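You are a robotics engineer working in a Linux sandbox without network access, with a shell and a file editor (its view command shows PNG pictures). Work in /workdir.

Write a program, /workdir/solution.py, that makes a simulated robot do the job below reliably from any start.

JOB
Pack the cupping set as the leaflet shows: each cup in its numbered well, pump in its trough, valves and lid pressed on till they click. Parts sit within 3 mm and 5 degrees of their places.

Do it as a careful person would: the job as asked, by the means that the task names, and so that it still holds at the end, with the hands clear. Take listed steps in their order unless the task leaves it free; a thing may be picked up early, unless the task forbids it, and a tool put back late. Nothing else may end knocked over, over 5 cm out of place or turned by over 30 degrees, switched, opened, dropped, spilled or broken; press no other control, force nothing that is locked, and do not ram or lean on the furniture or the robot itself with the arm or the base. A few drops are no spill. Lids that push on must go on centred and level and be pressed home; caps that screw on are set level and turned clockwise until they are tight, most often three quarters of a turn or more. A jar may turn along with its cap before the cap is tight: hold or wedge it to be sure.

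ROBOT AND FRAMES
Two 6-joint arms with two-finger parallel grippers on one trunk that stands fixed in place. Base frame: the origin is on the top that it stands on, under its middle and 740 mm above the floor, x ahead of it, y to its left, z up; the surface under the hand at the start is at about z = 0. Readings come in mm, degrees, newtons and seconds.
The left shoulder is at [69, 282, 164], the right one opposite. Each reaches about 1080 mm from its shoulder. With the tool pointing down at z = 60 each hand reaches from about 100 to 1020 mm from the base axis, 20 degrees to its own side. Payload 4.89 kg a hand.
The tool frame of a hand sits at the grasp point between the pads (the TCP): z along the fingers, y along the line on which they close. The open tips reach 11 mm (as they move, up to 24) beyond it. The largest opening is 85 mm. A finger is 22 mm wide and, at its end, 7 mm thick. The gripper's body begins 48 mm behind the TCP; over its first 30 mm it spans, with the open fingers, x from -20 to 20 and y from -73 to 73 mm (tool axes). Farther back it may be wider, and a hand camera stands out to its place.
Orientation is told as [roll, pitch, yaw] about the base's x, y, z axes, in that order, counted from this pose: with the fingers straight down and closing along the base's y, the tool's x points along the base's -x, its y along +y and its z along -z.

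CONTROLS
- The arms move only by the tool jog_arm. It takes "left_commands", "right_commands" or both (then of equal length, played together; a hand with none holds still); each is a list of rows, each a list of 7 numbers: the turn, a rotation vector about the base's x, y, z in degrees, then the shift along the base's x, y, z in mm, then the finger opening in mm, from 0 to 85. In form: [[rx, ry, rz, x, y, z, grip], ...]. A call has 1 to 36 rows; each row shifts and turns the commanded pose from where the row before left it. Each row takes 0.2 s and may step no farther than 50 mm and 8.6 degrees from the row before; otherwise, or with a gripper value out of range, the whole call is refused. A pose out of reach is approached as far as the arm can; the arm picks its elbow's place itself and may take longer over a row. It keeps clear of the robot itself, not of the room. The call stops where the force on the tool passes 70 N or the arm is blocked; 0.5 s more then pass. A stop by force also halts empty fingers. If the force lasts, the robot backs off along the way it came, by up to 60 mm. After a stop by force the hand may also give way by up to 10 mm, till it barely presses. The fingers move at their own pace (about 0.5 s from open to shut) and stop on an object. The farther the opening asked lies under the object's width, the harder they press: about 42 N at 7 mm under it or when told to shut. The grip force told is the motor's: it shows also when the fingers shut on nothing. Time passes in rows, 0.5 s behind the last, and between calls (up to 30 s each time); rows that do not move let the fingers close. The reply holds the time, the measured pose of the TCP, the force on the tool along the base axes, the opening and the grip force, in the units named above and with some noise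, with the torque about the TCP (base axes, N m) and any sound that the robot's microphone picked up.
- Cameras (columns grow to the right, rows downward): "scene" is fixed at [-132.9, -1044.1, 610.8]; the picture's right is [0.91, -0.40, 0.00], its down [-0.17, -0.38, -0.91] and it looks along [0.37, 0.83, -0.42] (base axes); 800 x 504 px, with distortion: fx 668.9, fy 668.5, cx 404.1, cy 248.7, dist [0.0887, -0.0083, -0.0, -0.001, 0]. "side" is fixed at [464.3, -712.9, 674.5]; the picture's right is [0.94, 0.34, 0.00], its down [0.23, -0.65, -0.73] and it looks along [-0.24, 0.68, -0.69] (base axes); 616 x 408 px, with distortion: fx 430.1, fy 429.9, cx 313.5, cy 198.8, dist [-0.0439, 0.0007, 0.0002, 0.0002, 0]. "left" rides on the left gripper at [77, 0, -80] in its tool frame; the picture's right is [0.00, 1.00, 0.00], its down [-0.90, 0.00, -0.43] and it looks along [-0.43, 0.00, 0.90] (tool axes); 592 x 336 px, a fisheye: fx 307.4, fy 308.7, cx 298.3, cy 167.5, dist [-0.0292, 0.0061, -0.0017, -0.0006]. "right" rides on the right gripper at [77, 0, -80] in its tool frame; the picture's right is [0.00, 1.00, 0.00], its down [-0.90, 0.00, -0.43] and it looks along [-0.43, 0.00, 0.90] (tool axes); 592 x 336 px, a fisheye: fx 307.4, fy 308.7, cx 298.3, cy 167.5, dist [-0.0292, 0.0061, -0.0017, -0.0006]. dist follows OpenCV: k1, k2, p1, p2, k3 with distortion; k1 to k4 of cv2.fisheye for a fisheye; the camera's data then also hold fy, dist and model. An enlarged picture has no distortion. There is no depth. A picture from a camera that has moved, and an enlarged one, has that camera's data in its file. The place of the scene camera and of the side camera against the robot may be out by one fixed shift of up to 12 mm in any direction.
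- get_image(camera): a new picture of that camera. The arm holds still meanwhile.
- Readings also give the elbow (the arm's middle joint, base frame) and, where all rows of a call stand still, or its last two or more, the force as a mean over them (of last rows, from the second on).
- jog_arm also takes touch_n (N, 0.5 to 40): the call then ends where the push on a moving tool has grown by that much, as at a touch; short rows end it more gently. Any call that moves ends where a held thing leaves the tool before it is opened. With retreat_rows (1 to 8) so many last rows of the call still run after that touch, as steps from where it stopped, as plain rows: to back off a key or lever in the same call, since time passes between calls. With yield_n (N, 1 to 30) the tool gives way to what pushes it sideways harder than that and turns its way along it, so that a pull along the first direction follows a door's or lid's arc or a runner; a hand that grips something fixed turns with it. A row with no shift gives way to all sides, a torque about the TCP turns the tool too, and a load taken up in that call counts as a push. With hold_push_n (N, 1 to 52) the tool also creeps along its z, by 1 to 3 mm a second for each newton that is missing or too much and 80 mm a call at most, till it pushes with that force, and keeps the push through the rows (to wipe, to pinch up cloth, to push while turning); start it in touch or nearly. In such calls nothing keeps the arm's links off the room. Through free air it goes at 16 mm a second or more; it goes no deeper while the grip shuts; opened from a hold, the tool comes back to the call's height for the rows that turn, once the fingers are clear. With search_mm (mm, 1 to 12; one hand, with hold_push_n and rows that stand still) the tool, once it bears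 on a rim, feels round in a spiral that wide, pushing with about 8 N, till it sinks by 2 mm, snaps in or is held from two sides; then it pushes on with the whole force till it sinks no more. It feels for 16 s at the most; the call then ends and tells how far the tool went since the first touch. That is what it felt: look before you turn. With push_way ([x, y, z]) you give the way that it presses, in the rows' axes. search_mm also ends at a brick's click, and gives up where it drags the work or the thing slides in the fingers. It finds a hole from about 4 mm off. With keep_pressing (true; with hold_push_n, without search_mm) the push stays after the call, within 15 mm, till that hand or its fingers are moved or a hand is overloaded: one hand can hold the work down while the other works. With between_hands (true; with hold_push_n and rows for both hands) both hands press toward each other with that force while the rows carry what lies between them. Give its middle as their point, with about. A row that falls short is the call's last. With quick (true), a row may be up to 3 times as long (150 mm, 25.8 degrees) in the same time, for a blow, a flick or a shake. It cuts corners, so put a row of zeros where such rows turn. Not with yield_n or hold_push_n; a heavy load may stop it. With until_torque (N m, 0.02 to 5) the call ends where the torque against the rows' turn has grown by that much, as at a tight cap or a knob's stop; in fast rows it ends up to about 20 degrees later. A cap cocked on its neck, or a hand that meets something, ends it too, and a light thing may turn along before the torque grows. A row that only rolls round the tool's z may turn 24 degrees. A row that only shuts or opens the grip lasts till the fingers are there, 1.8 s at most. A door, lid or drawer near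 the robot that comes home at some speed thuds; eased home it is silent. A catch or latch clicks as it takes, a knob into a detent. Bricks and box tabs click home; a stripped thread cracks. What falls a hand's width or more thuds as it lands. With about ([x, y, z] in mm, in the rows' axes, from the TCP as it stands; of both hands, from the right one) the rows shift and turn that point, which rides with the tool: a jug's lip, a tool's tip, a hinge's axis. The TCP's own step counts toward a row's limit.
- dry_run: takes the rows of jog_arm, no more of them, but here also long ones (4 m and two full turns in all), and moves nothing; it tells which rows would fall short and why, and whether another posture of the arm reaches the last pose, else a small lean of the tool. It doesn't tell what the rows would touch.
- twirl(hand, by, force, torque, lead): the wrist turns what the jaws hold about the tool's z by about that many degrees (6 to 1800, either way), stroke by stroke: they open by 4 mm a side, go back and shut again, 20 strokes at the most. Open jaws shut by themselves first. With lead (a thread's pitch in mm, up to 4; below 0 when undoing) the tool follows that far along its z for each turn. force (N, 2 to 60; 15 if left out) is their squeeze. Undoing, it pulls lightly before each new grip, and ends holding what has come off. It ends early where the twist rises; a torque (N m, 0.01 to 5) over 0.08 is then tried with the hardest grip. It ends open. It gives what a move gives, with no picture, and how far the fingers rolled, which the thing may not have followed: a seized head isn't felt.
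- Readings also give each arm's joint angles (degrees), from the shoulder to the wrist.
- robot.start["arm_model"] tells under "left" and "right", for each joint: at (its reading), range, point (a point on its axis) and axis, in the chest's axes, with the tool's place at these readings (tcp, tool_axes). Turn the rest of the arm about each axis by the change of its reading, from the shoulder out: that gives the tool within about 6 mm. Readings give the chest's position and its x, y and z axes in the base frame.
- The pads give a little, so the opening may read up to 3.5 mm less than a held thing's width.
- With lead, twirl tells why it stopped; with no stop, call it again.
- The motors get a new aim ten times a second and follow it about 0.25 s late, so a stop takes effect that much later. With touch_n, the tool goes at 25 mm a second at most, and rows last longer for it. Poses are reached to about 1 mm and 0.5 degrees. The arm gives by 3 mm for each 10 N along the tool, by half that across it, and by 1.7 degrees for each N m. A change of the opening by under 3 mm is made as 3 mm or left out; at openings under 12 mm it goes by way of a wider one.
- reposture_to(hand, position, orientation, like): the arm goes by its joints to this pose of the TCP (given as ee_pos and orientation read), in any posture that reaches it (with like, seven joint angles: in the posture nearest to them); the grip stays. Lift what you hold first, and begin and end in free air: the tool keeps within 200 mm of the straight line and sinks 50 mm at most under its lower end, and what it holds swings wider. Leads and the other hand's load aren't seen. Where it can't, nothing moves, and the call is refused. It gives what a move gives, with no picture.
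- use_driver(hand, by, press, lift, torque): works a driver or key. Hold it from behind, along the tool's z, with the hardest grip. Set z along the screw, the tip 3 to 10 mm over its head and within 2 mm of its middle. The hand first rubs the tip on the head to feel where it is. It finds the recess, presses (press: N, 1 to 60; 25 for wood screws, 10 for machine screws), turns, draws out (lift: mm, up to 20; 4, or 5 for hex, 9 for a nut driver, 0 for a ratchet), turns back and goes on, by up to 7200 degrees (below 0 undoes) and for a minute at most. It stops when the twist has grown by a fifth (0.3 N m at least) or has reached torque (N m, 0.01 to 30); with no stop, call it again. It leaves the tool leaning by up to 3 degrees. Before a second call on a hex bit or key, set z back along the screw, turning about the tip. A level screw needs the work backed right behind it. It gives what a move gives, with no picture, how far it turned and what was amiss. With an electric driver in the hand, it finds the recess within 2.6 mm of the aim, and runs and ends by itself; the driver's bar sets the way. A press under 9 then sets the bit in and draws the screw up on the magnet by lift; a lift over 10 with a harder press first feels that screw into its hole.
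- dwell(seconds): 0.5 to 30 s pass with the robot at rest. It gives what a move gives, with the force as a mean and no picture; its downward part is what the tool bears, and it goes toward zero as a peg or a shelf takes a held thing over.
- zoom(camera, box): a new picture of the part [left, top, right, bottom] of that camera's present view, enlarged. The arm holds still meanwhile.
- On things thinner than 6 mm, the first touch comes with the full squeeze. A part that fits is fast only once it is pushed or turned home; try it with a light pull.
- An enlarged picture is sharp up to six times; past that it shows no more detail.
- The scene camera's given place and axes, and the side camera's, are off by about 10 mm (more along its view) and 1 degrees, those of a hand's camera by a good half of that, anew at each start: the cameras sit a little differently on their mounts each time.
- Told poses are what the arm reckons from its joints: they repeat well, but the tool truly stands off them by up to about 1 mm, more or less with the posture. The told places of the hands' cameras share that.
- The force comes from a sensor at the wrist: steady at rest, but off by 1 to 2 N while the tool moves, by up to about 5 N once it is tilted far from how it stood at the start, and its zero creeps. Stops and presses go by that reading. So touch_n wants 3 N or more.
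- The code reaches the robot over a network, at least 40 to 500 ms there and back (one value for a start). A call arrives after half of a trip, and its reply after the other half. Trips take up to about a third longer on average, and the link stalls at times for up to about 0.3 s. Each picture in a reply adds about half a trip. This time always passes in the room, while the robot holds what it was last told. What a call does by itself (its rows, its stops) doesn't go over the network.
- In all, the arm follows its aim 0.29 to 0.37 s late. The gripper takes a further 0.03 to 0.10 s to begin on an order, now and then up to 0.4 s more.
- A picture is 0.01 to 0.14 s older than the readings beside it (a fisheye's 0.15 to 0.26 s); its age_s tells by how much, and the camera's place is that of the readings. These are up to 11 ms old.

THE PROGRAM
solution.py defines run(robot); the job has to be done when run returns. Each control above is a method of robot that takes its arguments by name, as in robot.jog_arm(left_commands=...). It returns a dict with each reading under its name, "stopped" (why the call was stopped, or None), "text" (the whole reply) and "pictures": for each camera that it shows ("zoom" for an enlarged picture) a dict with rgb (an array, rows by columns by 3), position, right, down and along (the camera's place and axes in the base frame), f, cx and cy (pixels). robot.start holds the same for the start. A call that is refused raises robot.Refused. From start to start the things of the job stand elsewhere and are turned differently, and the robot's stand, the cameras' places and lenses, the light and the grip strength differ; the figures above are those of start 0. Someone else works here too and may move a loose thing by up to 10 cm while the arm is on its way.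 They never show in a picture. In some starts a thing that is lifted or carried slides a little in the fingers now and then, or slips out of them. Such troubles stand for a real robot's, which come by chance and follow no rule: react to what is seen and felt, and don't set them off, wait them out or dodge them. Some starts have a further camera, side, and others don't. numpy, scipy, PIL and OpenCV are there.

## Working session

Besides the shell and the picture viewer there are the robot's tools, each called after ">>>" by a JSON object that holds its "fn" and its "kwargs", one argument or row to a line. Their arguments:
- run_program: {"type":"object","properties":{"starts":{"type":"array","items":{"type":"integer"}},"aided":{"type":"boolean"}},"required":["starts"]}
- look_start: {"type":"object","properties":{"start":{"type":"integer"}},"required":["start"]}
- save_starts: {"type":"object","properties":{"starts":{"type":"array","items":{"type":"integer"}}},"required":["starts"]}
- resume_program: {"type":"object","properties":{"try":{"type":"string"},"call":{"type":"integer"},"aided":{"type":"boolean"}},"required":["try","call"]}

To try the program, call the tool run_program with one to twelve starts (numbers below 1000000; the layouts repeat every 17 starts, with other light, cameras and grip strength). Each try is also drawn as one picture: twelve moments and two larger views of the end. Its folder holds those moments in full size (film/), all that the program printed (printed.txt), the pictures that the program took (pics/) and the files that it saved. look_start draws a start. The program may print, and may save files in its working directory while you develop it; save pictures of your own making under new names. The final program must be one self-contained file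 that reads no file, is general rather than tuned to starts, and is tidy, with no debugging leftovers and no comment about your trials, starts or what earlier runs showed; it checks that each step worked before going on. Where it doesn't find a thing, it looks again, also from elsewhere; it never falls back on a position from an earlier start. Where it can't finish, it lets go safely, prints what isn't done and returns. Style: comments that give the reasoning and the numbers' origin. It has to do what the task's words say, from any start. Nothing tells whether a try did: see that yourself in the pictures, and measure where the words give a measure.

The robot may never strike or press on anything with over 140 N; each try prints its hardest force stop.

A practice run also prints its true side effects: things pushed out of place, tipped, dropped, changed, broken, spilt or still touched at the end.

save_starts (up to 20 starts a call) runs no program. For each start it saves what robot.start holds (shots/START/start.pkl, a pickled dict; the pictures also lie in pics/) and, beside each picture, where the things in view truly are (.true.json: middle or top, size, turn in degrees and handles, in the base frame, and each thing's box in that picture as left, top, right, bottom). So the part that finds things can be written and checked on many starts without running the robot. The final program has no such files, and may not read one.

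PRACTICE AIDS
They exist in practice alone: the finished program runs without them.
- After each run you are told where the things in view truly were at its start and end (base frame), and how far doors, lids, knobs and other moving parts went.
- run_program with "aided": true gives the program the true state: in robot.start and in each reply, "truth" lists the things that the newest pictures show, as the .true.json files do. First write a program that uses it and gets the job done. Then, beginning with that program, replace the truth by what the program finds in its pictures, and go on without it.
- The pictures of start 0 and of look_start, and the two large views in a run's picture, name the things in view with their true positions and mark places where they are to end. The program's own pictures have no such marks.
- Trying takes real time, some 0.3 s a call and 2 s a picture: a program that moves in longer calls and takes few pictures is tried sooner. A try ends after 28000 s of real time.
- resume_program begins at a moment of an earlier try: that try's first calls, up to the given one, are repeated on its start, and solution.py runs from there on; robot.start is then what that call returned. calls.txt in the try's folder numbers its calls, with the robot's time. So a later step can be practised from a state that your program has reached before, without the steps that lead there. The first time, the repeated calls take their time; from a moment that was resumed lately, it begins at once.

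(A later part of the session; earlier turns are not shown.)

```bash
cd /workdir && wc -l src/* && cat build.sh && cat dev/ev.sh && cat src/a_geometry.py src/b_vision.py
```

```text
  376 src/a_geometry.py
  193 src/b_vision.py
  176 src/c_finding.py
  199 src/d_arm.py
   97 src/e_grips.py
  591 src/f_job.py
 1632 total
#!/bin/sh
# build.sh [dev]
cd /workdir; cat src/[a-z]_*.py > solution.py; [ "$1" = dev ] && cat dev/tail.py >> solution.py; python -c "import solution" && wc -l solution.py
#!/bin/sh
# ev.sh RUN_START from to
grep -v "^ *[0-9.]* dry" /workdir/runs/$1/events.txt | cut -c1-${W:-150} | grep -v "${X:-see_case\|sits F\|overlook\|settle\|see_nipple}" | awk -v a=$2 -v b=$3 '$1>=a && $1<=b'
"""Packs the cupping set: five cups, five valves, the pump and the lid.

Everything is found with the hand cameras, by fitting the outlines of the parts to the edges
in the pictures. Lengths are in mm, angles in degrees, poses are 4 x 4 matrices.
"""
import contextlib
import copy
import functools
import itertools
from collections import namedtuple

import cv2
import numpy as np
from scipy.optimize import least_squares
from scipy.spatial import ConvexHull
from scipy.spatial.transform import Rotation

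UP = np.array([0.0, 0.0, 1.0])
DOWN = np.diag([-1.0, 1.0, -1.0])  # the tool's axes at orientation [0, 0, 0]


# ---------------------------------------------------------------- poses

def turn(vector):
    return Rotation.from_rotvec(vector, degrees=True).as_matrix()


def turn_vector(matrix):
    return Rotation.from_matrix(matrix[:3, :3]).as_rotvec(degrees=True)


def frame(place=(0, 0, 0), axes=np.eye(3)):
    pose = np.eye(4)
    pose[:3, :3], pose[:3, 3] = axes, place
    return pose


def level(place, yaw=0.0):
    return frame(place, turn(UP * yaw))


def tool_axes(yaw, pitch=0.0, roll=0.0):
    return Rotation.from_euler("xyz", [roll, pitch, yaw], degrees=True).as_matrix() @ DOWN


def inverse(pose):
    return frame(-pose[:3, :3].T @ pose[:3, 3], pose[:3, :3].T)


def apply(pose, points):
    return np.asarray(points, float) @ pose[:3, :3].T + pose[:3, 3]


def shifted(pose, shift):
    return frame(pose[:3, 3] + shift, pose[:3, :3])


def nudged(pose, step, axes=np.eye(3)):
    """The pose shifted by step[:3] and turned on the spot by step[3:], both in the given axes."""
    return frame(pose[:3, 3] + axes @ step[:3], turn(axes @ step[3:]) @ pose[:3, :3])


def wrapped(angle):
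    return (angle + 180) % 360 - 180


def heading(vector):
    return np.degrees(np.arctan2(vector[1], vector[0]))


def tilt(pose):
    return np.degrees(np.arccos(np.clip(pose[2, 2], -1, 1)))


def length(vector):
    return float(np.linalg.norm(vector))


def unit(vectors):
    return vectors / np.maximum(np.linalg.norm(vectors, axis=-1, keepdims=True), 1e-9)


def first(entry):
    return entry[0]


def best(results):
    """Of results that begin with their support, the one that the pictures bear out most."""
    return max(results, key=first)


# ---------------------------------------------------------------- shapes

def circle(count):
    angles = np.arange(count) * 2 * np.pi / count
    return np.column_stack([np.cos(angles), np.sin(angles), np.zeros(count)])


def lathe(profile, count=40):
    """Points of a round body about z, from its profile of (radius, height)."""
    return np.vstack([circle(count) * radius + UP * z for radius, z in profile])


def block(xs, ys, zs, rounding=0.0):
    """Points of a box between the given bounds, with rounded edges."""
    inner = [(low + rounding, high - rounding) for low, high in (xs, ys, zs)]
    corners = np.array(list(itertools.product(*inner)))
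    if not rounding:
        return corners
    octant = unit(np.array([v for v in itertools.product(range(4), repeat=3) if sum(v) == 3]))
    return np.vstack([c + rounding * octant * np.sign(c - corners.mean(0)) for c in corners])


def walls(x, y, thickness, height):
    """Four boxes that stand just inside a rectangle with these half sides."""
    return [block(sorted((side * x, side * (x - thickness))), (-y, y), (0, height)) for side in (-1, 1)] + [
        block((-x, x), sorted((side * y, side * (y - thickness))), (0, height)) for side in (-1, 1)]


SEE_THROUGH = ("glass", "clear")


class Solid:
    """A convex piece of a part. Its tint names the colour by which its outline shows."""

    def __init__(self, points, tint=None):
        self.points, self.tint = np.asarray(points, float), tint
        self.low, self.high = self.points.min(0), self.points.max(0)
        self.planes = np.unique(ConvexHull(self.points).equations.round(4), axis=0)

    def entry(self, eye, points):
        """Where the rays from the eye enter the solid: 1 is at the points, inf is a miss."""
        height = self.planes[:, :3] @ eye + self.planes[:, 3]
        rate = (points - eye) @ self.planes[:, :3].T
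        crossing = -height / np.where(np.abs(rate) < 1e-9, 1e-9, rate)
        enters = np.where(rate < 0, crossing, -np.inf).max(1)
        leaves = np.where(rate >= 0, crossing, np.inf).min(1)
        return np.where((enters < leaves) & (leaves > 0), enters, np.inf)

    def gap(self, points):
        """A lower bound of the points' distances from the solid."""
        return (points @ self.planes[:, :3].T + self.planes[:, 3]).max(1)

    def outline(self, pixels):
        """Evenly spaced points on the silhouette, and its outward normals in the picture."""
        order = cv2.convexHull(pixels.astype(np.float32), returnPoints=False)[:, 0]
        following = np.roll(order, -1)
        sides = pixels[following] - pixels[order]
        sizes = np.maximum(np.linalg.norm(sides, axis=1), 1e-6)
        ends = np.cumsum(sizes)
        count = int(np.clip(ends[-1] / 7, 12, 110))
        along = (np.arange(count) + 0.5) * ends[-1] / count
        side = np.searchsorted(ends, along)
        share = ((ends[side] - along) / sizes[side])[:, None]
        points = self.points[order[side]] * share + self.points[following[side]] * (1 - share)
        normals = unit(sides[side, ::-1] * [1, -1])
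        outward = np.sign(((pixels[order[side]] - pixels[order].mean(0)) * normals).sum(1))
        return points, normals * outward[:, None]


class Part:
    """A thing made of convex solids. It is spotted by those of its tint, and gripped across its width."""

    def __init__(self, name, solids, tint, width=0.0):
        self.name, self.solids, self.tint, self.width = name, solids, tint, width
        self.points = np.vstack([solid.points for solid in solids])
        self.middle = (self.points.min(0) + self.points.max(0)) / 2
        self.radius = np.linalg.norm(self.points - self.middle, axis=1).max()

    def edges(self, view, pose):
        """The edges that a view should show: (points in the part's frame, normals, tint)."""
        eye = apply(inverse(pose), view.eye)
        found = []
        for solid in self.solids:
            if solid.tint is None:
                continue
            points, normals = solid.outline(view.project(apply(pose, solid.points)))
            shown = view.shows(apply(pose, points))
            for other in self.solids:
                if other is solid:
                    continue
                if other.tint == solid.tint or solid.tint in SEE_THROUGH:
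                    shown &= np.isinf(other.entry(eye, points))  # no clear edge against the other
                elif other.tint not in SEE_THROUGH:
                    shown &= other.entry(eye, points) > 0.995
            found.append((points[shown], normals[shown], solid.tint))
        return found


# The sizes below were measured on the set itself.
TRAY_FLOOR = 4.0     # the trays' floors above the table
WELL_FLOOR = 6.0     # these four are heights above the case's foot
TROUGH_FLOOR = 17.0
INSERT_TOP = 26.0
LIP_TOP = 34.0
LIP_INSIDE = (124.0, 74.0)
WELLS = [(-88, 36, 30), (-19, 36, 27), (44, 36, 24), (99, 36, 21), (99, -36, 18)]  # x, y, radius
TROUGH = [(-115.2, -69.5), (-96.2, -69.5), (-96.2, -55.5), (52.8, -55.5),
          (52.8, -24.5), (-96.2, -24.5), (-96.2, -10.5), (-115.2, -10.5)]
CUP_HEIGHT = 64.0
VALVE_SEAT = 56.0    # a valve's foot above its cup's foot, once it has clicked
VALVE_HEIGHT = 22.0
PUMP_SEAT = (-31.5, -40.0, 31.0)  # the middle of the pump's axis in the case's frame
PUMP_BALANCE = -7.0  # the heavy handle draws its centre of mass this far back
LID_HEIGHT = 95.0


def cup_part(number):
    """A cup stands on a ring 1 mm narrower than its well; its frame is at the middle of its foot."""
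    radius = WELLS[number - 1][2] - 2.0
    ring = lathe([(radius + 0.4, 0), (radius + 1, 0.8), (radius + 1, 4.3), (radius + 0.3, 5)])
    dome = [((radius - 0.4) * np.cos(a), 40 + 16.3 * np.sin(a)) for a in np.radians([0, 23, 45, 68, 80])]
    nipple = lathe([(4.4, 56), (4.4, 61), (3, CUP_HEIGHT)], 24)
    solids = [Solid(ring, "glass"), Solid(lathe([(radius - 0.4, 3)] + dome), "clear"), Solid(nipple, "plain")]
    return Part(f"cup {number}", solids, "glass", width=2 * radius)


def pump_part():
    """The pump lies along its x, with the nozzle ahead; its frame is at the middle of its axis."""
    def along_x(profile):
        return lathe(profile, 32)[:, [2, 0, 1]]
    return Part("pump", [Solid(block((-82, -66), (-28, 28), (-14, 14), 3), "red"),
                         Solid(along_x([(3.5, -66), (3.5, -40)])),
                         Solid(along_x([(12, -40), (14, -38), (14, 58), (12, 62)]), "plain"),
                         Solid(along_x([(14.2, 30), (14.2, 50)]), "teal"),
                         Solid(along_x([(8.5, 62), (8.5, 81), (7.5, 82)]), "red")], "red", width=28)


CUPS = [cup_part(number) for number in range(1, 6)]
VALVE = Part("valve", [Solid(lathe([(7.45, 0), (7.45, 13), (6.45, 14)]), "yellow"),
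                       Solid(lathe([(2.5, 14), (2.5, 18)], 16), "yellow"),
                       Solid(lathe([(3.2, 18), (4, 19), (4, 21), (3.2, VALVE_HEIGHT)], 24), "yellow")],
             "yellow", width=15)
ROUND = CUPS + [VALVE]
PUMP = pump_part()
LID = Part("lid", [Solid(block((-47.5, 47.5), (-7.5, 7.5), (80, LID_HEIGHT), 3.3), "teal"),
                   Solid(block((-47.5, -35.5), (-7.5, 7.5), (64, 83), 3), "teal"),
                   Solid(block((35.5, 47.5), (-7.5, 7.5), (64, 83), 3), "teal"),
                   Solid(block((-128, 128), (-78, 78), (0, 64.5), 3.5), "glass"),
                   Solid(block((-130, 130), (-80, 80), (0, 5)), "glass")], "teal", width=16)
TRAY = Part("tray", [Solid(block((-134, 134), (-149, 149), (0, 12)), "black")], "black")
RIM = Part("rim", [Solid(points) for points in walls(134, 149, 7, 12)], None)  # the tray as an obstacle


class Case(Part):
    """The case shows best by the edges of its white insert: the lip, the wells and the trough."""

    def __init__(self):
        (x, y), (end, near), far = LIP_INSIDE, TROUGH[3], TROUGH[4][1]
        insert = [block((-x, x), (-y, y), (0, TROUGH_FLOOR)), block((end, x), (-y, y), (0, INSERT_TOP)),
                  block((-x, x), (-y, near), (0, INSERT_TOP)), block((-x, x), (far, y), (0, INSERT_TOP))]
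        lip = [Solid(points, "teal") for points in walls(130, 80, 6, LIP_TOP)]
        super().__init__("case", lip + [Solid(points) for points in insert], "teal")

    @staticmethod
    def polygon(corners):
        """Points along a counter-clockwise polygon, short of its corners, and outward normals."""
        points, normals = [], []
        for a, b in zip(np.array(corners, float), np.roll(corners, -1, axis=0)):
            way, size = unit(b - a), length(b - a)
            for t in np.linspace(3, size - 3, max(2, int(size / 4.5))):
                points.append([*(a + t * way), INSERT_TOP])
                normals.append([way[1], -way[0], 0])
        return np.array(points), np.array(normals)

    def edges(self, view, pose):
        eye = apply(inverse(pose), view.eye)
        x, y = LIP_INSIDE
        lip, outward = self.polygon([(-x, -y), (x, -y), (x, y), (-x, y)])
        lip[((eye - lip) * outward).sum(1) > 0, 2] = LIP_TOP  # seen from outside, it hides its foot
        trough, away = self.polygon(TROUGH)
        rims = np.vstack([circle(40) * r + [x, y, INSERT_TOP] for x, y, r in WELLS])
        found = []
        for points, dark, tint in ((lip, outward, "white"), (trough, -away, "hollow"),
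                                   (rims, -np.tile(circle(40), (len(WELLS), 1)), "hollow")):
            shown = view.shows(apply(pose, points + dark))
            if tint == "hollow":  # a wall seen almost edge on blurs its rim with its foot
                slope = ((eye - points) * dark).sum(1) / (eye[2] - INSERT_TOP)
                shown &= (slope < 0.02) | (slope > 0.12)
            here = view.project(apply(pose, points))
            tangents = view.project(apply(pose, points + 0.1 * np.cross(UP, dark))) - here
            normals = unit(tangents[:, ::-1] * [1, -1])
            side = view.project(apply(pose, points + 0.1 * dark)) - here
            normals *= np.sign((side * normals).sum(1))[:, None]
            found.append((points[shown], normals[shown], tint))
        return found


CASE = Case()
Thing = namedtuple("Thing", "part pose")


def middle_of(thing):
    return apply(thing.pose, thing.part.middle)


def is_lying(thing):
    return thing.part in ROUND and tilt(thing.pose) > 45


def lying(part, yaw, slant=93):
    """A round part on its side, with its middle over the origin, its top towards yaw and its x down."""
    axes = turn(UP * yaw) @ turn([0, slant, 0])
    return frame([*-(axes @ part.middle)[:2], -(part.points @ axes[2]).min()], axes)


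def gap(points, things, enough=10.0):
    """The least gap between the points and the things, as far as it is under enough."""
    least = enough
    for part, pose in things:
        local = apply(inverse(pose), points)
        for solid in part.solids:
            near = ((local > solid.low - least) & (local < solid.high + least)).all(1)
            least = solid.gap(local[near]).min(initial=least)
            if least < 0:
                return least
    return least


# ---------------------------------------------------------------- the gripper

def fingertip(opening):
    """How far the tips reach beyond the TCP: they swing on links 57 mm long, from 11 to 24 mm."""
    return np.sqrt(57.15 ** 2 - (opening / 2 - 5.5) ** 2) - 32.6


def finger_points(opening):
    """The corners of the pads and of the links behind them, in the tool's frame."""
    half, tip = opening / 2, fingertip(opening)
    swing = np.radians(40.4) - np.arcsin((half - 5.5) / 57.15)
    elbow = (37.5 + 31.5 * np.cos(swing) + 4.1 * np.sin(swing),
             -83.5 + 31.5 * np.sin(swing) - 4.1 * np.cos(swing))
    pad = [(11, half, tip), (11, half + 7, tip), (11, half + 12, tip - 22),
           (11, half, tip - 38), (11, half + 14, tip - 38)]
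    links = [(13.5, half + 1, tip - 38), (13.5, half + 14, tip - 34), (13.5, half + 31, tip - 48),
             (13.5, *elbow), (20, half + 1, tip - 50), (20, 7, -75), (20, 37, -90)]
    return [np.array([(sx * x, sy * y, z) for x, y, z in piece for sx in (-1, 1)])
            for piece in (pad, links) for sy in (-1, 1)]


def palm_points():
    return [block((-30, 30), (-40, 40), (-90, -58)), lathe([(45, -90), (45, -240)], 12)]


CAMERA_POINTS = block((40, 100), (-25, 25), (-110, -68))
HAND_BULK = np.vstack(palm_points() + [CAMERA_POINTS])
WRIST = 242.0  # from the TCP back to the wrist's centre, by the arm's model
WRIST_BULK = block((-100, 100), (-100, 100), (-WRIST - 100, -WRIST + 100), 100)


@functools.cache
def hand_cloud(opening):
    """Points all over the skin of the hand and of its camera, for judging clearances."""
    cloud = []
    for corners in finger_points(opening) + palm_points() + [CAMERA_POINTS]:
        pitch = 4 if corners[:, 2].max() > -50 else 9
        ticks = [np.linspace(low, high, int((high - low) / pitch) + 2)
                 for low, high in zip(corners.min(0), corners.max(0))]
        grid = np.array(list(itertools.product(*ticks)))
        planes = Solid(corners).planes
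        heights = grid @ planes[:, :3].T + planes[:, 3]
        height = heights.max(1)
        on_skin = grid - height[:, None] * planes[heights.argmax(1), :3]
        cloud += [corners, on_skin[(height < 0.1) & (height > -0.8 * pitch)]]
    return np.vstack(cloud)


def clearance(tool, opening, things):
    return gap(apply(tool, hand_cloud(opening)), things)


def intrusion(tool):
    """How far hand and wrist reach past where the leaflet may be: from x = 490 on, it leans away at
    54 degrees, up to a height of 290."""
    x, _, z = apply(tool, np.vstack([HAND_BULK, WRIST_BULK])).T
    return (x - 490 - z / np.tan(np.radians(54)))[z < 290].max(initial=-np.inf)


# ---------------------------------------------------------------- pictures

# The hand cameras as told: at [77, 0, -80] in the tool's frame, tipped towards the fingers.
CAMERA = frame([77, 0, -80], np.array([[0, 1, 0], [-0.9029, 0, -0.4298], [-0.4298, 0, 0.9029]]).T)

# For each tint: the mix of red, green and blue that falls at its outline, the blur in pixels, and
# the least slope per pixel that stands out from the grain.
TINTS = {"white": ((1, 0, 0), 1.0, 3.0), "hollow": ((1, 0, 0), 1.0, 2.0),
         "plain": ((0.4, 0.4, 0.2), 1.0, 1.5), "red": ((1, -0.7, -0.3), 1.3, 2.0),
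         "yellow": ((0.6, 0.4, -1), 1.3, 1.5), "teal": ((-1, 0.6, 0.4), 1.3, 1.2),
         "glass": ((-1, 0.6, 0.4), 1.8, 0.55), "clear": ((0.4, 0.4, 0.2), 1.0, 1.2),
         "black": ((-0.4, -0.4, -0.2), 1.5, 3.0)}
EITHER_WAY = ("plain", "clear")  # these may be darker or brighter than what lies behind them


def sample(image, pixels):
    """Bilinear values of an image at an array of pixel places of shape (rows, columns, 2)."""
    return cv2.remap(image, pixels.astype(np.float32), None, cv2.INTER_LINEAR)


class View:
    """An enlarged picture from a hand's camera, with the place that it was taken from."""

    def __init__(self, picture, tcp, opening, mount):
        axes = np.column_stack([picture[key] for key in ("right", "down", "along")])
        self.tool = frame(tcp, axes @ CAMERA[:3, :3].T)  # finer than the orientation reading
        self.focal, self.centre = picture["f"], np.array([picture["cx"], picture["cy"]])
        hand = finger_points(opening) + palm_points()
        self.blockers = [(inverse(self.tool), Solid(points)) for points in hand]
        self.place_camera(mount)
        self.rgb = picture["rgb"]
        self.size = np.array(self.rgb.shape[1::-1])
        self.maps = {}
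        # The table and the insert are near grey, so the brighter dull pixels show the colour cast.
        few = cv2.resize(self.rgb, (64, 64), interpolation=cv2.INTER_AREA).reshape(-1, 3) + 1.0
        dull = few[(few.min(1) > 0.7 * few.max(1)) & (few.max(1) < 250)]
        bright = dull[dull[:, 1] >= np.percentile(dull[:, 1], 70)] if len(dull) else np.ones((1, 3))
        self.gains = 1 / np.median(bright / bright.mean(1, keepdims=True), axis=0)

    def place_camera(self, mount):
        """mount: how far the camera truly sits from its told place, as a step in the tool's axes."""
        self.camera = self.tool @ nudged(CAMERA, mount)
        self.eye = self.camera[:3, 3]

    def project(self, points, camera=None):
        camera = self.camera if camera is None else camera
        local = (np.asarray(points) - camera[:3, 3]) @ camera[:3, :3]
        return self.focal * local[..., :2] / np.maximum(local[..., 2:], 1.0) + self.centre

    def on_plane(self, pixel, height):
        ray = self.camera[:3, :3] @ [*(pixel - self.centre), self.focal]
        return self.eye + ray * (height - self.eye[2]) / ray[2]

    def scale(self, point):
        """Pixels for each mm at that point."""
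        return self.focal / max(1.0, (point - self.eye) @ self.camera[:3, 2])

    def past(self, things):
        """The same view, knowing that these things hide what is behind them; flat glass does not."""
        view = copy.copy(self)
        view.blockers = self.blockers + [(inverse(pose), solid) for part, pose in things
                                         for solid in part.solids if solid.tint != "glass"]
        return view

    def shows(self, points):
        """Which of the points lie in the picture and are not hidden."""
        pixels = self.project(points)
        shown = ((pixels > 5) & (pixels < self.size - 6)).all(1)
        for back, solid in self.blockers:
            shown[shown] = solid.entry(apply(back, self.eye), apply(back, points[shown])) > 1
        return shown

    def share_shown(self, thing):
        return np.mean([self.shows(apply(thing.pose, solid.points)).mean() for solid in thing.part.solids])

    def colour(self, tint, blur=0.0):
        """How much more of the tint each pixel has than a middle grey."""
        mix, least_blur, _ = TINTS[tint]
        image = self.rgb.astype(np.float32) @ (self.gains * mix).astype(np.float32) - 128 * sum(mix)
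        return cv2.GaussianBlur(image, (0, 0), max(blur, least_blur))

    def share_in(self, pixels, hues, saturation):
        """The share of the pixels whose hue lies in that range, in degrees, and is that strong at least."""
        colours = sample(self.rgb, pixels[None]) * self.gains
        hue, strength, _ = cv2.cvtColor(colours.astype(np.float32), cv2.COLOR_RGB2HSV)[0].T
        return np.mean((hue > hues[0]) & (hue < hues[1]) & (strength > saturation))

    def slopes(self, tint, blur=0.0):
        """The tint's gradient, in units of the least slope that counts as an edge."""
        _, least_blur, least_slope = TINTS[tint]
        blur = max(round(blur), least_blur)
        if (tint, blur) not in self.maps:
            image = self.colour(tint, blur) * np.float32(blur / least_blur / least_slope / 8)
            self.maps[tint, blur] = np.dstack([cv2.Sobel(image, -1, 1, 0), cv2.Sobel(image, -1, 0, 1)])
        return self.maps[tint, blur]

    def agreement(self, pixels, normals, tint, blur):
        """From 0 to 1: how well the picture has edges at the pixels, across those normals."""
        slopes = sample(self.slopes(tint, blur), pixels)
        fall = -(slopes * normals.astype(np.float32)).sum(-1)
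        fall = np.abs(fall) if tint in EITHER_WAY else np.maximum(fall, 0)
        strength = np.hypot(slopes[..., 0], slopes[..., 1]) + 1e-6
        return (fall / strength) ** 4 * strength / (strength + 2)

    def nearest_edges(self, pixels, normals, tint, reach):
        """The edges within reach along the normals, and which of the pixels have one."""
        steps = np.linspace(-reach - 1, reach + 1, 41)
        slopes = sample(self.slopes(tint), pixels[:, None] + steps[:, None] * normals[:, None])
        fall = -(slopes * normals[:, None]).sum(-1)
        fall = np.abs(fall) if tint in EITHER_WAY else fall
        before, here, after = fall[:, :-2], fall[:, 1:-1], fall[:, 2:]
        square = here > 0.8 * np.hypot(slopes[:, 1:-1, 0], slopes[:, 1:-1, 1])
        peak = (here > before) & (here >= after) & (here > 1) & square
        merit = peak * np.sqrt(np.abs(here)) * (1 - 0.6 * (steps[1:-1] / (reach + 1)) ** 2)
        chosen = (np.arange(len(pixels)), merit.argmax(1))
        bend = np.minimum(before - 2 * here + after, -1e-6)[chosen]
        between = np.clip(0.5 * (before - after)[chosen] / bend, -1, 1)
        offsets = steps[1:-1][chosen[1]] + between * (steps[1] - steps[0])
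        return pixels + offsets[:, None] * normals, peak[chosen]


def slide(view, part, pose, reach):
    """Slides the part's outline over the picture, by up to reach mm, to where it fits best."""
    middle = apply(pose, part.middle)
    scale = view.scale(middle)
    spacing = max(2.0, reach * scale / 14)
    steps = np.arange(-14, 15) * spacing
    steps = steps[np.abs(steps) <= reach * scale + 1]
    shifts = np.array(list(itertools.product(steps, steps)))
    total, count = np.zeros(len(shifts)), 0
    for points, normals, tint in part.edges(view, pose):
        if len(points):
            pixels = view.project(apply(pose, points[::2])) + shifts[:, None]
            total += view.agreement(pixels, normals[::2], tint, 0.7 * spacing).sum(1)
            count += pixels.shape[1]
    target = view.on_plane(view.project(middle) + shifts[total.argmax()], middle[2])
    return total.max() / max(count, 10), shifted(pose, target - middle)


def match(view, part, pose, reach):
    """Pairs the part's edge points with the picture's: (points, normals, pixels), and how many
    points were looked for."""
    pairs, wanted = [(np.zeros((0, 3)), np.zeros((0, 2)), np.zeros((0, 2)))], 0
    for points, normals, tint in part.edges(view, pose):
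        if len(points):
            pixels, found = view.nearest_edges(view.project(apply(pose, points)), normals, tint, reach)
            pairs.append((points[found], normals[found], pixels[found]))
            wanted += len(points)
    return [np.vstack(column) for column in zip(*pairs)], wanted


def misses(view, pose, pairs, camera=None):
    points, normals, pixels = pairs
    return ((view.project(apply(pose, points), camera) - pixels) * normals).sum(1)


def fit(views, part, expected, spread, guess=None, axes=np.eye(3), reach=2.5):
    """Refines a pose until the outline lies on the edges of the views.

    spread holds how far the pose may be from the expected one (shift and turn in the given axes);
    reach, how far the guess may be off. Returns the share of the outline borne out, and the pose.
    """
    pivot = frame(part.middle)
    start = expected @ pivot
    step = np.zeros(6)
    if guess is not None:
        step = np.r_[axes.T @ ((guess @ pivot) - start)[:3, 3], axes.T @ turn_vector(guess @ inverse(expected))]

    def posed(step):
        return nudged(start, step, axes) @ inverse(pivot)

    for share in (1, 1, 0.6, 0.6, 0.4, 0.3, 0.3):
        normal = np.diag(1 / np.square(spread, dtype=float))
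        pull = -normal @ step
        borne_out = wanted = 0
        for view in views:
            scale = view.scale(apply(posed(step), part.middle))
            grain = max(0.6, 0.15 * scale)  # edges are good to about 0.6 pixel, the sizes to 0.15 mm
            window = max(3 * grain, share * reach * scale)
            pairs, count = match(view, part, posed(step), window)
            miss = misses(view, posed(step), pairs)
            rates = np.column_stack([misses(view, posed(step + 0.01 * e), pairs) - miss
                                     for e in np.eye(6)]) / 0.01
            # Neighbouring points err alike, so a view counts as no more than 40 of them.
            weights = 40 / max(40, len(miss)) / grain ** 2 / (1 + (3 * miss / window) ** 2) ** 2
            normal += rates.T @ (rates * weights[:, None])
            pull -= rates.T @ (weights * miss)
            borne_out += np.sum(np.abs(miss) < 2 * grain)
            wanted += count
        step += np.linalg.solve(normal, pull)
    return borne_out / max(wanted, 12), posed(step)
```

```bash
cd /workdir && cat src/c_finding.py
```

```text
# ---------------------------------------------------------------- finding things

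# The table between the arms' feet and the leaflet, which has drawings of all the parts on it.
CELL = 3.0
TABLE = np.dstack(np.meshgrid(np.arange(90, 590, CELL), np.arange(-750, 750, CELL), indexing="ij"))
BORNE_OUT = 0.45  # a part bears out 0.6 to 0.9 of its outline, a wrong guess less than 0.4


def stances(part):
    """The ways in which a part may rest on a level surface, with its middle over the origin."""
    if part is PUMP:
        return [level((0, 0, 14), yaw) for yaw in range(0, 360, 6)]
    if part is LID:
        return [level((0, 0, 0), yaw) for yaw in range(0, 180, 6)]
    if part in (CASE, TRAY):
        return [level((0, 0, 0), yaw) for yaw in range(0, 360 if part is CASE else 180, 4)]
    return [np.eye(4)]


def fallen_stances(part):
    """The wider cups may roll on over their shoulder, and rest on dome and nipple at 145 degrees."""
    slants = (93, 145) if part in CUPS[:3] else (93,) if part in ROUND else ()
    return [lying(part, yaw, slant) for yaw in range(0, 360, 15) for slant in slants]


def stencil(part, stance):
    """The part's coloured pieces as seen from above, against their surroundings."""
    half = int((part.radius + 25) / CELL)
    image = np.zeros((2 * half + 1, 2 * half + 1), np.float32)
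    for solid in part.solids:
        if solid.tint == part.tint:
            cells = np.round(apply(stance, solid.points)[:, 1::-1] / CELL).astype(np.int32) + half
            cv2.fillConvexPoly(image, cv2.convexHull(cells), 1)
    kernel = image - cv2.GaussianBlur(image, (0, 0), 12 / CELL)
    return kernel / (kernel * image).sum()


def seeds(view, part, poses, floor, most):
    """The places on the table where the part's colour has its shape: for each, the likeliest poses."""
    coloured = np.vstack([solid.points for solid in part.solids if solid.tint == part.tint])
    height = apply(poses[0], part.middle if part in CUPS else coloured.mean(0))[2]
    points = np.dstack([TABLE, np.full(TABLE.shape[:2], floor + height)])
    plan = sample(view.colour(part.tint, 1.5), view.project(points))
    shown = view.shows(points.reshape(-1, 3)).reshape(plan.shape)
    plan = np.where(shown, np.maximum(plan, 0), 0).astype(np.float32)
    responses = np.array([cv2.filter2D(plan, -1, stencil(part, pose)) for pose in poses])
    best = responses.max(0)
    peaks = np.argwhere((best == cv2.dilate(best, np.ones((7, 7)))) & (best > 4 * TINTS[part.tint][2]))
    for row, column in sorted(peaks, key=lambda peak: -best[tuple(peak)])[:most]:
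        order = np.argsort(-responses[:, row, column])[:4]
        yield [shifted(poses[i], [*TABLE[row, column], floor]) for i in order]


def resting_spread(thing, slack, rise):
    lean = 3.0 if thing.part is LID or is_lying(thing) else 0.3  # these may rest on the edge of a tray
    return [slack, slack, rise, lean, lean, 6]


def home_in(view, part, guess, slack, rise):
    """Fits a resting part that is within slack of the guess, and within rise of its height."""
    results = []
    for change in (0, -0.5, 0.5, -1, 1) if rise > 5 else [0]:
        pose = slide(view, part, shifted(guess, UP * change * rise), slack)[1]
        spread = resting_spread(Thing(part, pose), slack, rise)
        rough = fit([view], part, pose, spread, reach=min(6.0, max(2.5, 0.12 * part.radius)))[1]
        results.append(fit([view], part, pose, spread, rough))
        if results[-1][0] > 0.85:
            break
    return best(results)


def has_colour(view, thing):
    """Small outlines also fit folds of cloth, the case's edges and the leaflet's drawings. But only
    a cup's ring is sky blue, and only a valve is yellow with no more yellow around it."""
    part, pose = thing
    points, normals, _ = part.edges(view, pose)[0]
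    if len(points) < 4:
        return False
    middle = middle_of(thing)
    inside = view.project(apply(pose, points)) - 1.2 * view.scale(middle) * normals
    if part is not VALVE:
        return view.share_in(inside, (195, 225), 0.1) > 0.4
    around = view.project(middle + np.vstack([circle(24) * radius for radius in (18, 25, 32)]))
    return view.share_in(inside, (30, 70), 0.25) > 0.5 and view.share_in(around, (30, 70), 0.25) < 0.2


def examine(view, guesses, slack, rise):
    """Fits the three guesses whose outlines suit the picture best. Yields (support, thing)."""
    tries = [(*slide(view, part, pose, slack), part) for part, pose in guesses]
    for score, pose, part in sorted(tries, key=first, reverse=True)[:3]:
        if score > 0.25 and view.share_shown(Thing(part, pose)) > 0.55:
            support, pose = home_in(view, part, pose, min(6, slack / 2), rise)
            if part not in ROUND or has_colour(view, Thing(part, pose)):
                yield support, Thing(part, pose)


def find_all(view, kinds, floor, rise, fallen=()):
    """The things of these like kinds that a view shows, as (support, thing), the surest first.

    The kinds named as fallen are also looked for lying on their sides.
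    """
    typical = kinds[len(kinds) // 2]
    found = []
    for poses in seeds(view, typical, stances(typical), floor, 12 if typical in ROUND else 4):
        here = list(examine(view, itertools.product(kinds, poses), 12, rise))
        if max(map(first, here), default=0) < 0.75:
            for part in (kind for kind in kinds if kind in fallen):
                # Its colour may be strongest at one end. With more ways to fit by chance, it has to fit better.
                guesses = [(part, shifted(pose, poses[0][:3, 3])) for pose in fallen_stances(part)]
                here += [(support - 0.1, thing) for support, thing in examine(view, guesses, 0.8 * part.radius, rise)]
        found += here
    kept = []
    for support, thing in sorted(found, key=first, reverse=True):
        if support > BORNE_OUT and not any(overlap(thing, other) for _, other in kept):
            kept.append((support, thing))
    return kept


def triangulate(views, thing):
    """Fits a part that may rest at any height and slant; one view alone would mix these up with its place."""
    part, middle = thing.part, middle_of(thing)
    lead = max(views, key=lambda view: view.share_shown(thing))
    poses = stances(part) + fallen_stances(part)
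    if part in CUPS:  # it may have come to rest half in a well
        poses += [lying(part, yaw, slant) for yaw in range(0, 360, 20) for slant in (25, 120)]
    slid = [slide(lead, part, shifted(pose, middle - apply(pose, part.middle)), 0.4 * part.radius + 6)
            for pose in poses]
    guesses = []
    for _, pose in sorted(slid, key=first, reverse=True)[:8]:
        sight = unit(lead.eye - apply(pose, part.middle))
        along = [shifted(pose, sight * step) for step in range(-24, 25, 3)]
        guesses.append(best((sum(slide(view, part, guess, 0)[0] for view in views), guess) for guess in along))
    spread = [4, 4, 4, 10, 10, 10]
    results = [fit(views, part, guess, spread, fit(views, part, guess, spread, reach=0.15 * part.radius + 1)[1])
               for _, guess in sorted(guesses, key=first, reverse=True)[:4]]
    support, pose = best(results)
    if part in ROUND:  # its turn about its own axis does not show, and is chosen so that its x points down
        axes = lying(part, heading(pose[:2, 2]), tilt(pose) * (tilt(pose) > 8))[:3, :3]
        pose = frame(apply(pose, part.middle) - axes @ part.middle, axes)
    return support, Thing(part, pose)


def overlap(one, other):
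    """Whether two finds of like kinds cannot be two things: there is one pump, one lid, one case."""
    room = 0.4 * (one.part.width + other.part.width) if one.part in ROUND else np.inf
    return length((middle_of(one) - middle_of(other))[:2]) < room


def calibrate(views, poses):
    """Finds the camera's true place on the hand from views of the case at several turns and heights.

    poses holds the case as fitted in each view alone. Returns the mount, the case's pose, and the
    least share of the case's edges that these explain in any view.
    """
    guess = level([*np.mean([pose[:2, 3] for pose in poses], axis=0), 0], heading(poses[0][:2, 0]))
    # The arm stands off its told poses by about 0.3 mm and 0.07 degrees, differently in each view.
    spread = np.r_[[8] * 3, [1] * 3, 20, 20, 5, np.tile([0.3] * 3 + [0.07] * 3, len(views))]

    def unpack(values):
        cameras = [nudged(view.tool @ nudged(CAMERA, values[:6]), step)
                   for view, step in zip(views, values[9:].reshape(-1, 6))]
        return nudged(guess, np.r_[values[6:8], 0, 0, 0, values[8]]), cameras

    def errors(values):
        case, cameras = unpack(values)
        return [misses(view, case, pair, camera) for view, pair, camera in zip(views, pairs, cameras)]

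    pairs, wanted = zip(*[match(view, CASE, pose, 2.0) for view, pose in zip(views, poses)])
    values = least_squares(lambda v: np.concatenate(errors(v) + [v / spread]), np.zeros(len(spread)),
                           loss="soft_l1").x
    if np.abs(values[9:] / spread[9:]).max() > 6:
        return values[:6], unpack(values)[0], 0.0
    support = min(np.sum(np.abs(miss) < 1.2) / count for miss, count in zip(errors(values), wanted))
    return values[:6], unpack(values)[0], support
```

```bash
cd /workdir && cat src/d_arm.py src/e_grips.py
```

```text
# ---------------------------------------------------------------- the arms

LEAFLET_LEEWAY = 25.0  # intrusion() errs on the safe side by at least this much


class Mishap(Exception):
    """A step went wrong in a way that another try may mend."""


class NoRoom(Mishap):
    """This arm cannot get at something; the other one might."""


class Arm:
    """One arm. pose is the tool as measured, aim as commanded; load is in the tool's frame."""

    NEAREST = 250.0  # with the wrist nearer to its own foot than this, the arm meets itself

    def __init__(self, robot, name):
        self.robot, self.name = robot, name
        self.side = 1 if name == "left" else -1
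        self.foot = np.array([60.0, 420.0 * self.side])
        self.lens = robot.start["pictures"][name]
        self.mount = np.zeros(6)
        self.load, self.sounds = None, ""
        self.read(robot.start)
        self.aim, self.grip = self.pose, 85.0

    def read(self, reply):
        roll, pitch, yaw = reply[f"{self.name}_orientation"]
        self.pose = frame(reply[f"{self.name}_ee_pos"], tool_axes(yaw, pitch, roll))
        self.opening = reply[f"{self.name}_opening"]
        self.sounds += str(reply.get("heard", ""))

    def carried(self):
        return [Thing(self.load.part, self.pose @ self.load.pose)] if self.load else []

    def look(self, target=None, size=np.inf):
        """An enlarged picture that reaches size mm around the target, or of all that is ahead."""
        extent = np.array(self.lens["rgb"].shape[1::-1])
        middle, half = extent / 2, extent.min() / 2
        if target is not None:
            ray = apply(inverse(self.pose @ nudged(CAMERA, self.mount)), target)
            angle = np.arctan2(length(ray[:2]), ray[2])  # a fisheye spreads angles evenly
            half = min(half, self.lens["f"] * size / length(ray))
            middle = [self.lens["cx"], self.lens["cy"]] + self.lens["f"] * angle * unit(ray[:2])
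            middle = np.clip(middle, half, extent - half)
        box = [int(round(edge)) for edge in (*(middle - half), *(middle + half))]
        picture = self.robot.zoom(camera=self.name, box=box)["pictures"]["zoom"]
        return View(picture, self.pose[:3, 3], self.opening, self.mount)

    # ---- paths

    def outward(self, pose):
        """From the arm's foot to its wrist, seen from above."""
        return apply(pose, [0, 0, -WRIST])[:2] - self.foot

    def bearing(self, pose):
        """The heading of the arm's plane; the wrist stands 133 mm beside it."""
        out = self.outward(pose)
        return heading(out) + self.side * np.degrees(np.arcsin(min(1, 133 / length(out))))

    def wrist_height(self, pose):
        """Of the wrist's lower joint: the next one is 100 mm from the centre, and sinks as the tool points out."""
        fingers = turn(-UP * self.bearing(pose)) @ pose[:3, 2]
        return apply(pose, [0, 0, -WRIST])[2] - 100 * max(0, unit(fingers[[0, 2]])[0])

    def twist(self, pose):
        """The tool's yaw, counted within the last joint's one turn, and its lean at that yaw."""
        quaternion = Rotation.from_matrix(pose[:3, :3] @ DOWN).as_quat()
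        yaw, middle = np.degrees(2 * np.arctan2(quaternion[2], quaternion[3])), self.bearing(pose)
        return middle + wrapped(yaw - middle), turn_vector(turn(-UP * yaw) @ pose[:3, :3] @ DOWN)

    def route(self, start, goal, step, swing):
        """Poses along a straight line that bends round the arm's foot, at most step and swing apart."""
        (yaw, lean), (end_yaw, end_lean) = self.twist(start), self.twist(goal)
        ring = min(300, length(self.outward(start)), length(self.outward(goal)))

        def pose_at(t):
            axes = turn(UP * (yaw + t * (end_yaw - yaw))) @ turn(lean + t * (end_lean - lean)) @ DOWN
            pose = frame(start[:3, 3] + t * (goal - start)[:3, 3], axes)
            out = self.outward(pose)
            return shifted(pose, np.r_[unit(out) * max(0, ring - length(out)), 0])

        shares = np.linspace(0, 1, 31)
        shifts = np.linalg.norm(np.diff([pose_at(t)[:3, 3] for t in shares], axis=0), axis=1)
        turns = (abs(end_yaw - yaw) + length(end_lean - lean)) / len(shifts)
        effort = np.r_[0, np.cumsum(np.maximum(shifts / step, turns / swing) + 1e-9)]
        marks = np.linspace(0, effort[-1], int(effort[-1]) + 2)[1:]
        return [pose_at(t) for t in np.interp(marks, effort, shares)]

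    def rows(self, goals, step=45.0, swing=8.0):
        """The rows that lead through the goals. The robot rounds them to a tenth, so this does too."""
        pose, rows = self.aim, []
        for goal in goals:
            for way in self.route(pose, goal, step, swing):
                row = np.round(np.r_[turn_vector(way @ inverse(pose)), (way - pose)[:3, 3]], 1)
                pose = nudged(pose, np.roll(row, 3))
                rows.append([*row.tolist(), self.grip])
        return rows

    def reaches(self, *goals):
        """A move that falls short may stray anywhere, so every long one is asked about first."""
        legs = zip((self.aim, *goals), goals)
        deepest = max(intrusion(pose) for start, goal in legs for pose in self.route(start, goal, 60, 15))
        if deepest > max(LEAFLET_LEEWAY, intrusion(self.aim)):
            return False
        rows = self.rows(goals, step=120, swing=25)
        try:
            return "every row is in reach" in self.robot.dry_run(**{f"{self.name}_commands": rows})["text"]
        except self.robot.Refused:
            return False

    # ---- moves

    def still(self, count):
        return [[0.0] * 6 + [self.grip]] * count

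    def jog(self, rows, **options):
        """Plays the rows; returns whether a touch ended them. Any other stop is a mishap."""
        for chunk in (rows[i:i + 36] for i in range(0, len(rows), 36)):
            reply = self.robot.jog_arm(**{f"{self.name}_commands": chunk}, **options)
            self.read(reply)
            for row in chunk:
                self.aim = nudged(self.aim, np.roll(row[:6], 3))
            astray = length((self.aim - self.pose)[:3, 3]) > 12 and "hold_push_n" not in options
            if reply["stopped"] or astray:
                self.aim = self.pose
            if self.load and self.opening < self.load.part.width - 4.5:
                name, self.load = self.load.part.name, None
                raise Mishap(f"the {name} left the fingers")
            if reply["stopped"] and "touch_n" in options:
                return True
            if reply["stopped"] or astray:
                raise Mishap(reply["stopped"] or f"the {self.name} arm fell short")
        return False

    def move(self, *goals, step=45.0):
        """Two still rows let the arm, which lags by a third of a second, arrive before a picture."""
        self.jog(self.rows(goals, step) + self.still(2))

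    def travel(self, goal, grip=None):
        """A move through free air, if need be by way of a pose that is well inside the arm's range."""
        roomy = frame((400, 250 * self.side, 300), DOWN)
        for goals in ([goal], [roomy, goal]):
            if self.reaches(*goals):
                self.grip = self.grip if grip is None else float(grip)
                return self.move(*goals)
        raise NoRoom(f"the {self.name} arm finds no way")

    def rise_to(self, height):
        if self.aim[2, 3] < height - 1:
            self.move(shifted(self.aim, UP * (height - self.aim[2, 3])), step=30)

    def feel_to(self, goal, step=15.0):
        """Moves slowly; returns whether it met something. 5 N is well over the sensor's 2 N of error."""
        start, way = self.aim, unit((goal - self.aim)[:3, 3])
        touched = self.jog(self.rows([goal], step), touch_n=5)
        if touched:  # the robot then aims at the point of the line that the tool has come to
            self.aim = frame(start[:3, 3] + way * (way @ (self.pose - start)[:3, 3]), goal[:3, :3])
        return touched

        self.grip = float(opening)
        self.jog(self.still(4))

    def settle(self, goal, point, leeway):
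        """Brings a point of the tool's frame over its place at the goal to within 0.4 mm.

        The joints stick by up to 0.8 mm and 0.5 degrees, so small corrections alone do nothing.
        Each try backs off and comes in the same way, last of all straight down.
        """
        aim = goal
        for _ in range(5):
            above = shifted(aim, UP * 8)
            self.move(nudged(above, np.array([3, -3, 0, 0, 0, 1.5])), above, above, aim, step=6)
            slant = turn_vector(goal @ inverse(self.pose))
            error = apply(goal, point) - apply(self.pose, point)
            if length(error[:2]) < 0.4 and length(slant) < leeway:
                return
            pivot = frame(point)
            aim = nudged(aim @ pivot, 0.8 * np.r_[error, slant]) @ inverse(pivot)

    def press(self, forces):
        """Pushes straight down, harder each time, until a catch snaps; then lifts off."""
        for force in forces:
            self.jog(self.still(8), hold_push_n=force, push_way=[0, 0, -1])
            if self.clicked():
                break
        # The arm gives by 0.37 mm for each newton, and its aim has crept that far beyond the tool.
        self.aim = shifted(self.pose, -UP * 0.37 * force)
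        self.read(self.robot.jog_arm(**{f"{self.name}_commands": self.rows([shifted(self.pose, UP * 12)], 12)
                                        + self.still(2)}))
        self.aim = self.pose

    def clicked(self):
        return "snap" in self.sounds or "click" in self.sounds


# ---------------------------------------------------------------- ways of holding

# tips:  the height in the part's frame to which the pads' lowest corner comes
# wide, shut, free: openings to come down over it, to grip it (7 mm under is the full grip), to let go
# depth: how far it sinks from the rim of its place to its seat
# drop:  how far over its seat it may be let go, so that the fingers stay off the case
# play:  how far over its seat it may stop and yet be in; on the rim it stops at depth
# hover: its height over the seat for the last look, which has to show the place under it
# lift:  its height over the table on the way; the packed valves reach 84, and the pump may swing down
Handling = namedtuple("Handling", "tips wide shut free depth drop play hover lift")
HANDLING = {VALVE: Handling(2.5, 31, 8.5, 27, 8, 0, 5, 36, 120),
            PUMP: Handling(-8, 37, 18, 35, 9, 6, 7.5, 26, 195),
            LID: Handling(70, 40, 0, 40, 8, 0, 5, 18, 120),
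            **{cup: Handling(22, cup.width + 16, cup.width - 8, cup.width + 6, 20, 9, 13, 34, 120) for cup in CUPS}}
HALF_PAD = 11.0
APPROACH = 110.0  # the height over its grip from which the hand looks at a thing and comes down


def symmetries(part):
    """The turns about its z that leave a part looking the same."""
    step = 360 if part is PUMP else 180 if part is LID else 15
    return [level((0, 0, 0), yaw) for yaw in range(0, 360, step)]


def spins(thing):
    """The turns about its z by which one grip on a resting thing gives others as good."""
    return [np.eye(4)] if is_lying(thing) else symmetries(thing.part)


def upright_grips(part):
    """A lean takes the wrist away from the arm's own foot, or the hand away from a neighbour."""
    for pitch in (0, -10, 10, -20, 20, 30, 40):
        axes = tool_axes(0, pitch)
        sine = axes[0, 2]  # a leaning pad reaches deepest with one corner, so that goes near the middle
        yield 0.15 * abs(pitch), (16 * sine, 0, HANDLING[part].tips + HALF_PAD * abs(sine)), axes


def lying_grips(part):
    """Leaning 35 to 55 degrees over a fallen part's top, the hand can stand it up; else only turn it."""
    # The pads' lower corner stays 2.5 mm off the floor, and lies well up the straight part of the wall.
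    corner = np.array([min(part.width / 2 - 2.5, 12), 0, 10 if part is VALVE else 28])
    for yaw, pitch in ((0, -35), (180, 55), (0, -60), (180, 70), (0, -80), (180, 110), (180, 130)):
        axes = tool_axes(yaw, pitch)
        yield 0, corner - HALF_PAD * axes[:, 0] * np.sign(axes[0, 0]), axes


def pump_grips():
    """The hand may lean along the barrel and roll about it. From about 30 mm off its balance, it swings."""
    for yaw, pitch, roll, along in itertools.product((0, 180), (0, -12, 12, -25, 25, -33, 33, 40, 48),
                                                     range(-15, 16, 5), range(-24, 25, 8)):
        axes, rolled = tool_axes(yaw, pitch), turn([roll, 0, 0])
        # A roll lowers one finger's back, 24.5 mm from the axis, and that must stay over the case's insert.
        depth = min(-HANDLING[PUMP].tips, (10.5 - 24.5 * abs(rolled[2, 1])) / rolled[2, 2])
        tips = HALF_PAD * axes[:, 0] * np.sign(round(axes[2, 0], 3)) - UP * depth
        barrel = np.outer(np.arange(-40, 40), [1, 0, 0])
        x, _, z = ((barrel - tips) @ axes).T
        borne = barrel[(np.abs(x) < HALF_PAD) & (z < 0), 0].mean()  # the middle of where the pads touch
        cost = 0.15 * abs(pitch) + 0.4 * abs(roll) + (along / 8) ** 2
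        yield cost, rolled @ tips + [PUMP_BALANCE + along - borne, 0, 0], rolled @ axes


def grips(thing):
    """Tool poses in the thing's frame, each with a cost for straying from the upright, centred grip."""
    part = thing.part
    styles = pump_grips() if part is PUMP else lying_grips(part) if is_lying(thing) else upright_grips(part)
    return [(cost, frame(tips - axes[:, 2] * fingertip(part.width), axes)) for cost, tips, axes in styles]


def drawn_back(tool, rise):
    """The tool drawn back along its fingers until it is that much higher."""
    return shifted(tool, tool[:3, 2] * rise / tool[2, 2])


def awkwardness(arm, tool, opening, obstacles):
    """The cost of a tool pose among obstacles; infinite where the hand or the arm has no room."""
    radial, yaw = length(arm.outward(tool)), arm.twist(tool)[0]
    wound = abs(yaw - arm.bearing(tool))  # the last joint ends at 175, and corrections need some of that
    leaflet = intrusion(tool)
    if radial < arm.NEAREST or wound > 165 or leaflet > LEAFLET_LEEWAY:
        return np.inf
    # The lid's rails are 14 mm high; the wrist's joints are 60 mm in radius and must pass over a cup.
    if apply(tool, HAND_BULK)[:, 2].min() < 20 or arm.wrist_height(tool) < 140:
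        return np.inf
    room = clearance(tool, opening, obstacles)
    if room < 0.5:
        return np.inf
    strain = max(0, 280 - radial) + max(0, wound - 145) + max(0, leaflet + 20)
    return 30 / room + 0.2 * strain + 0.01 * abs(yaw - arm.twist(arm.aim)[0])


def approach_cost(arm, tool, part, obstacles):
    """The cost of gripping a part with the tool at that pose, which it comes to along its fingers."""
    if intrusion(drawn_back(tool, APPROACH)) > LEAFLET_LEEWAY:
        return np.inf
    return awkwardness(arm, tool, HANDLING[part].wide, obstacles)
```

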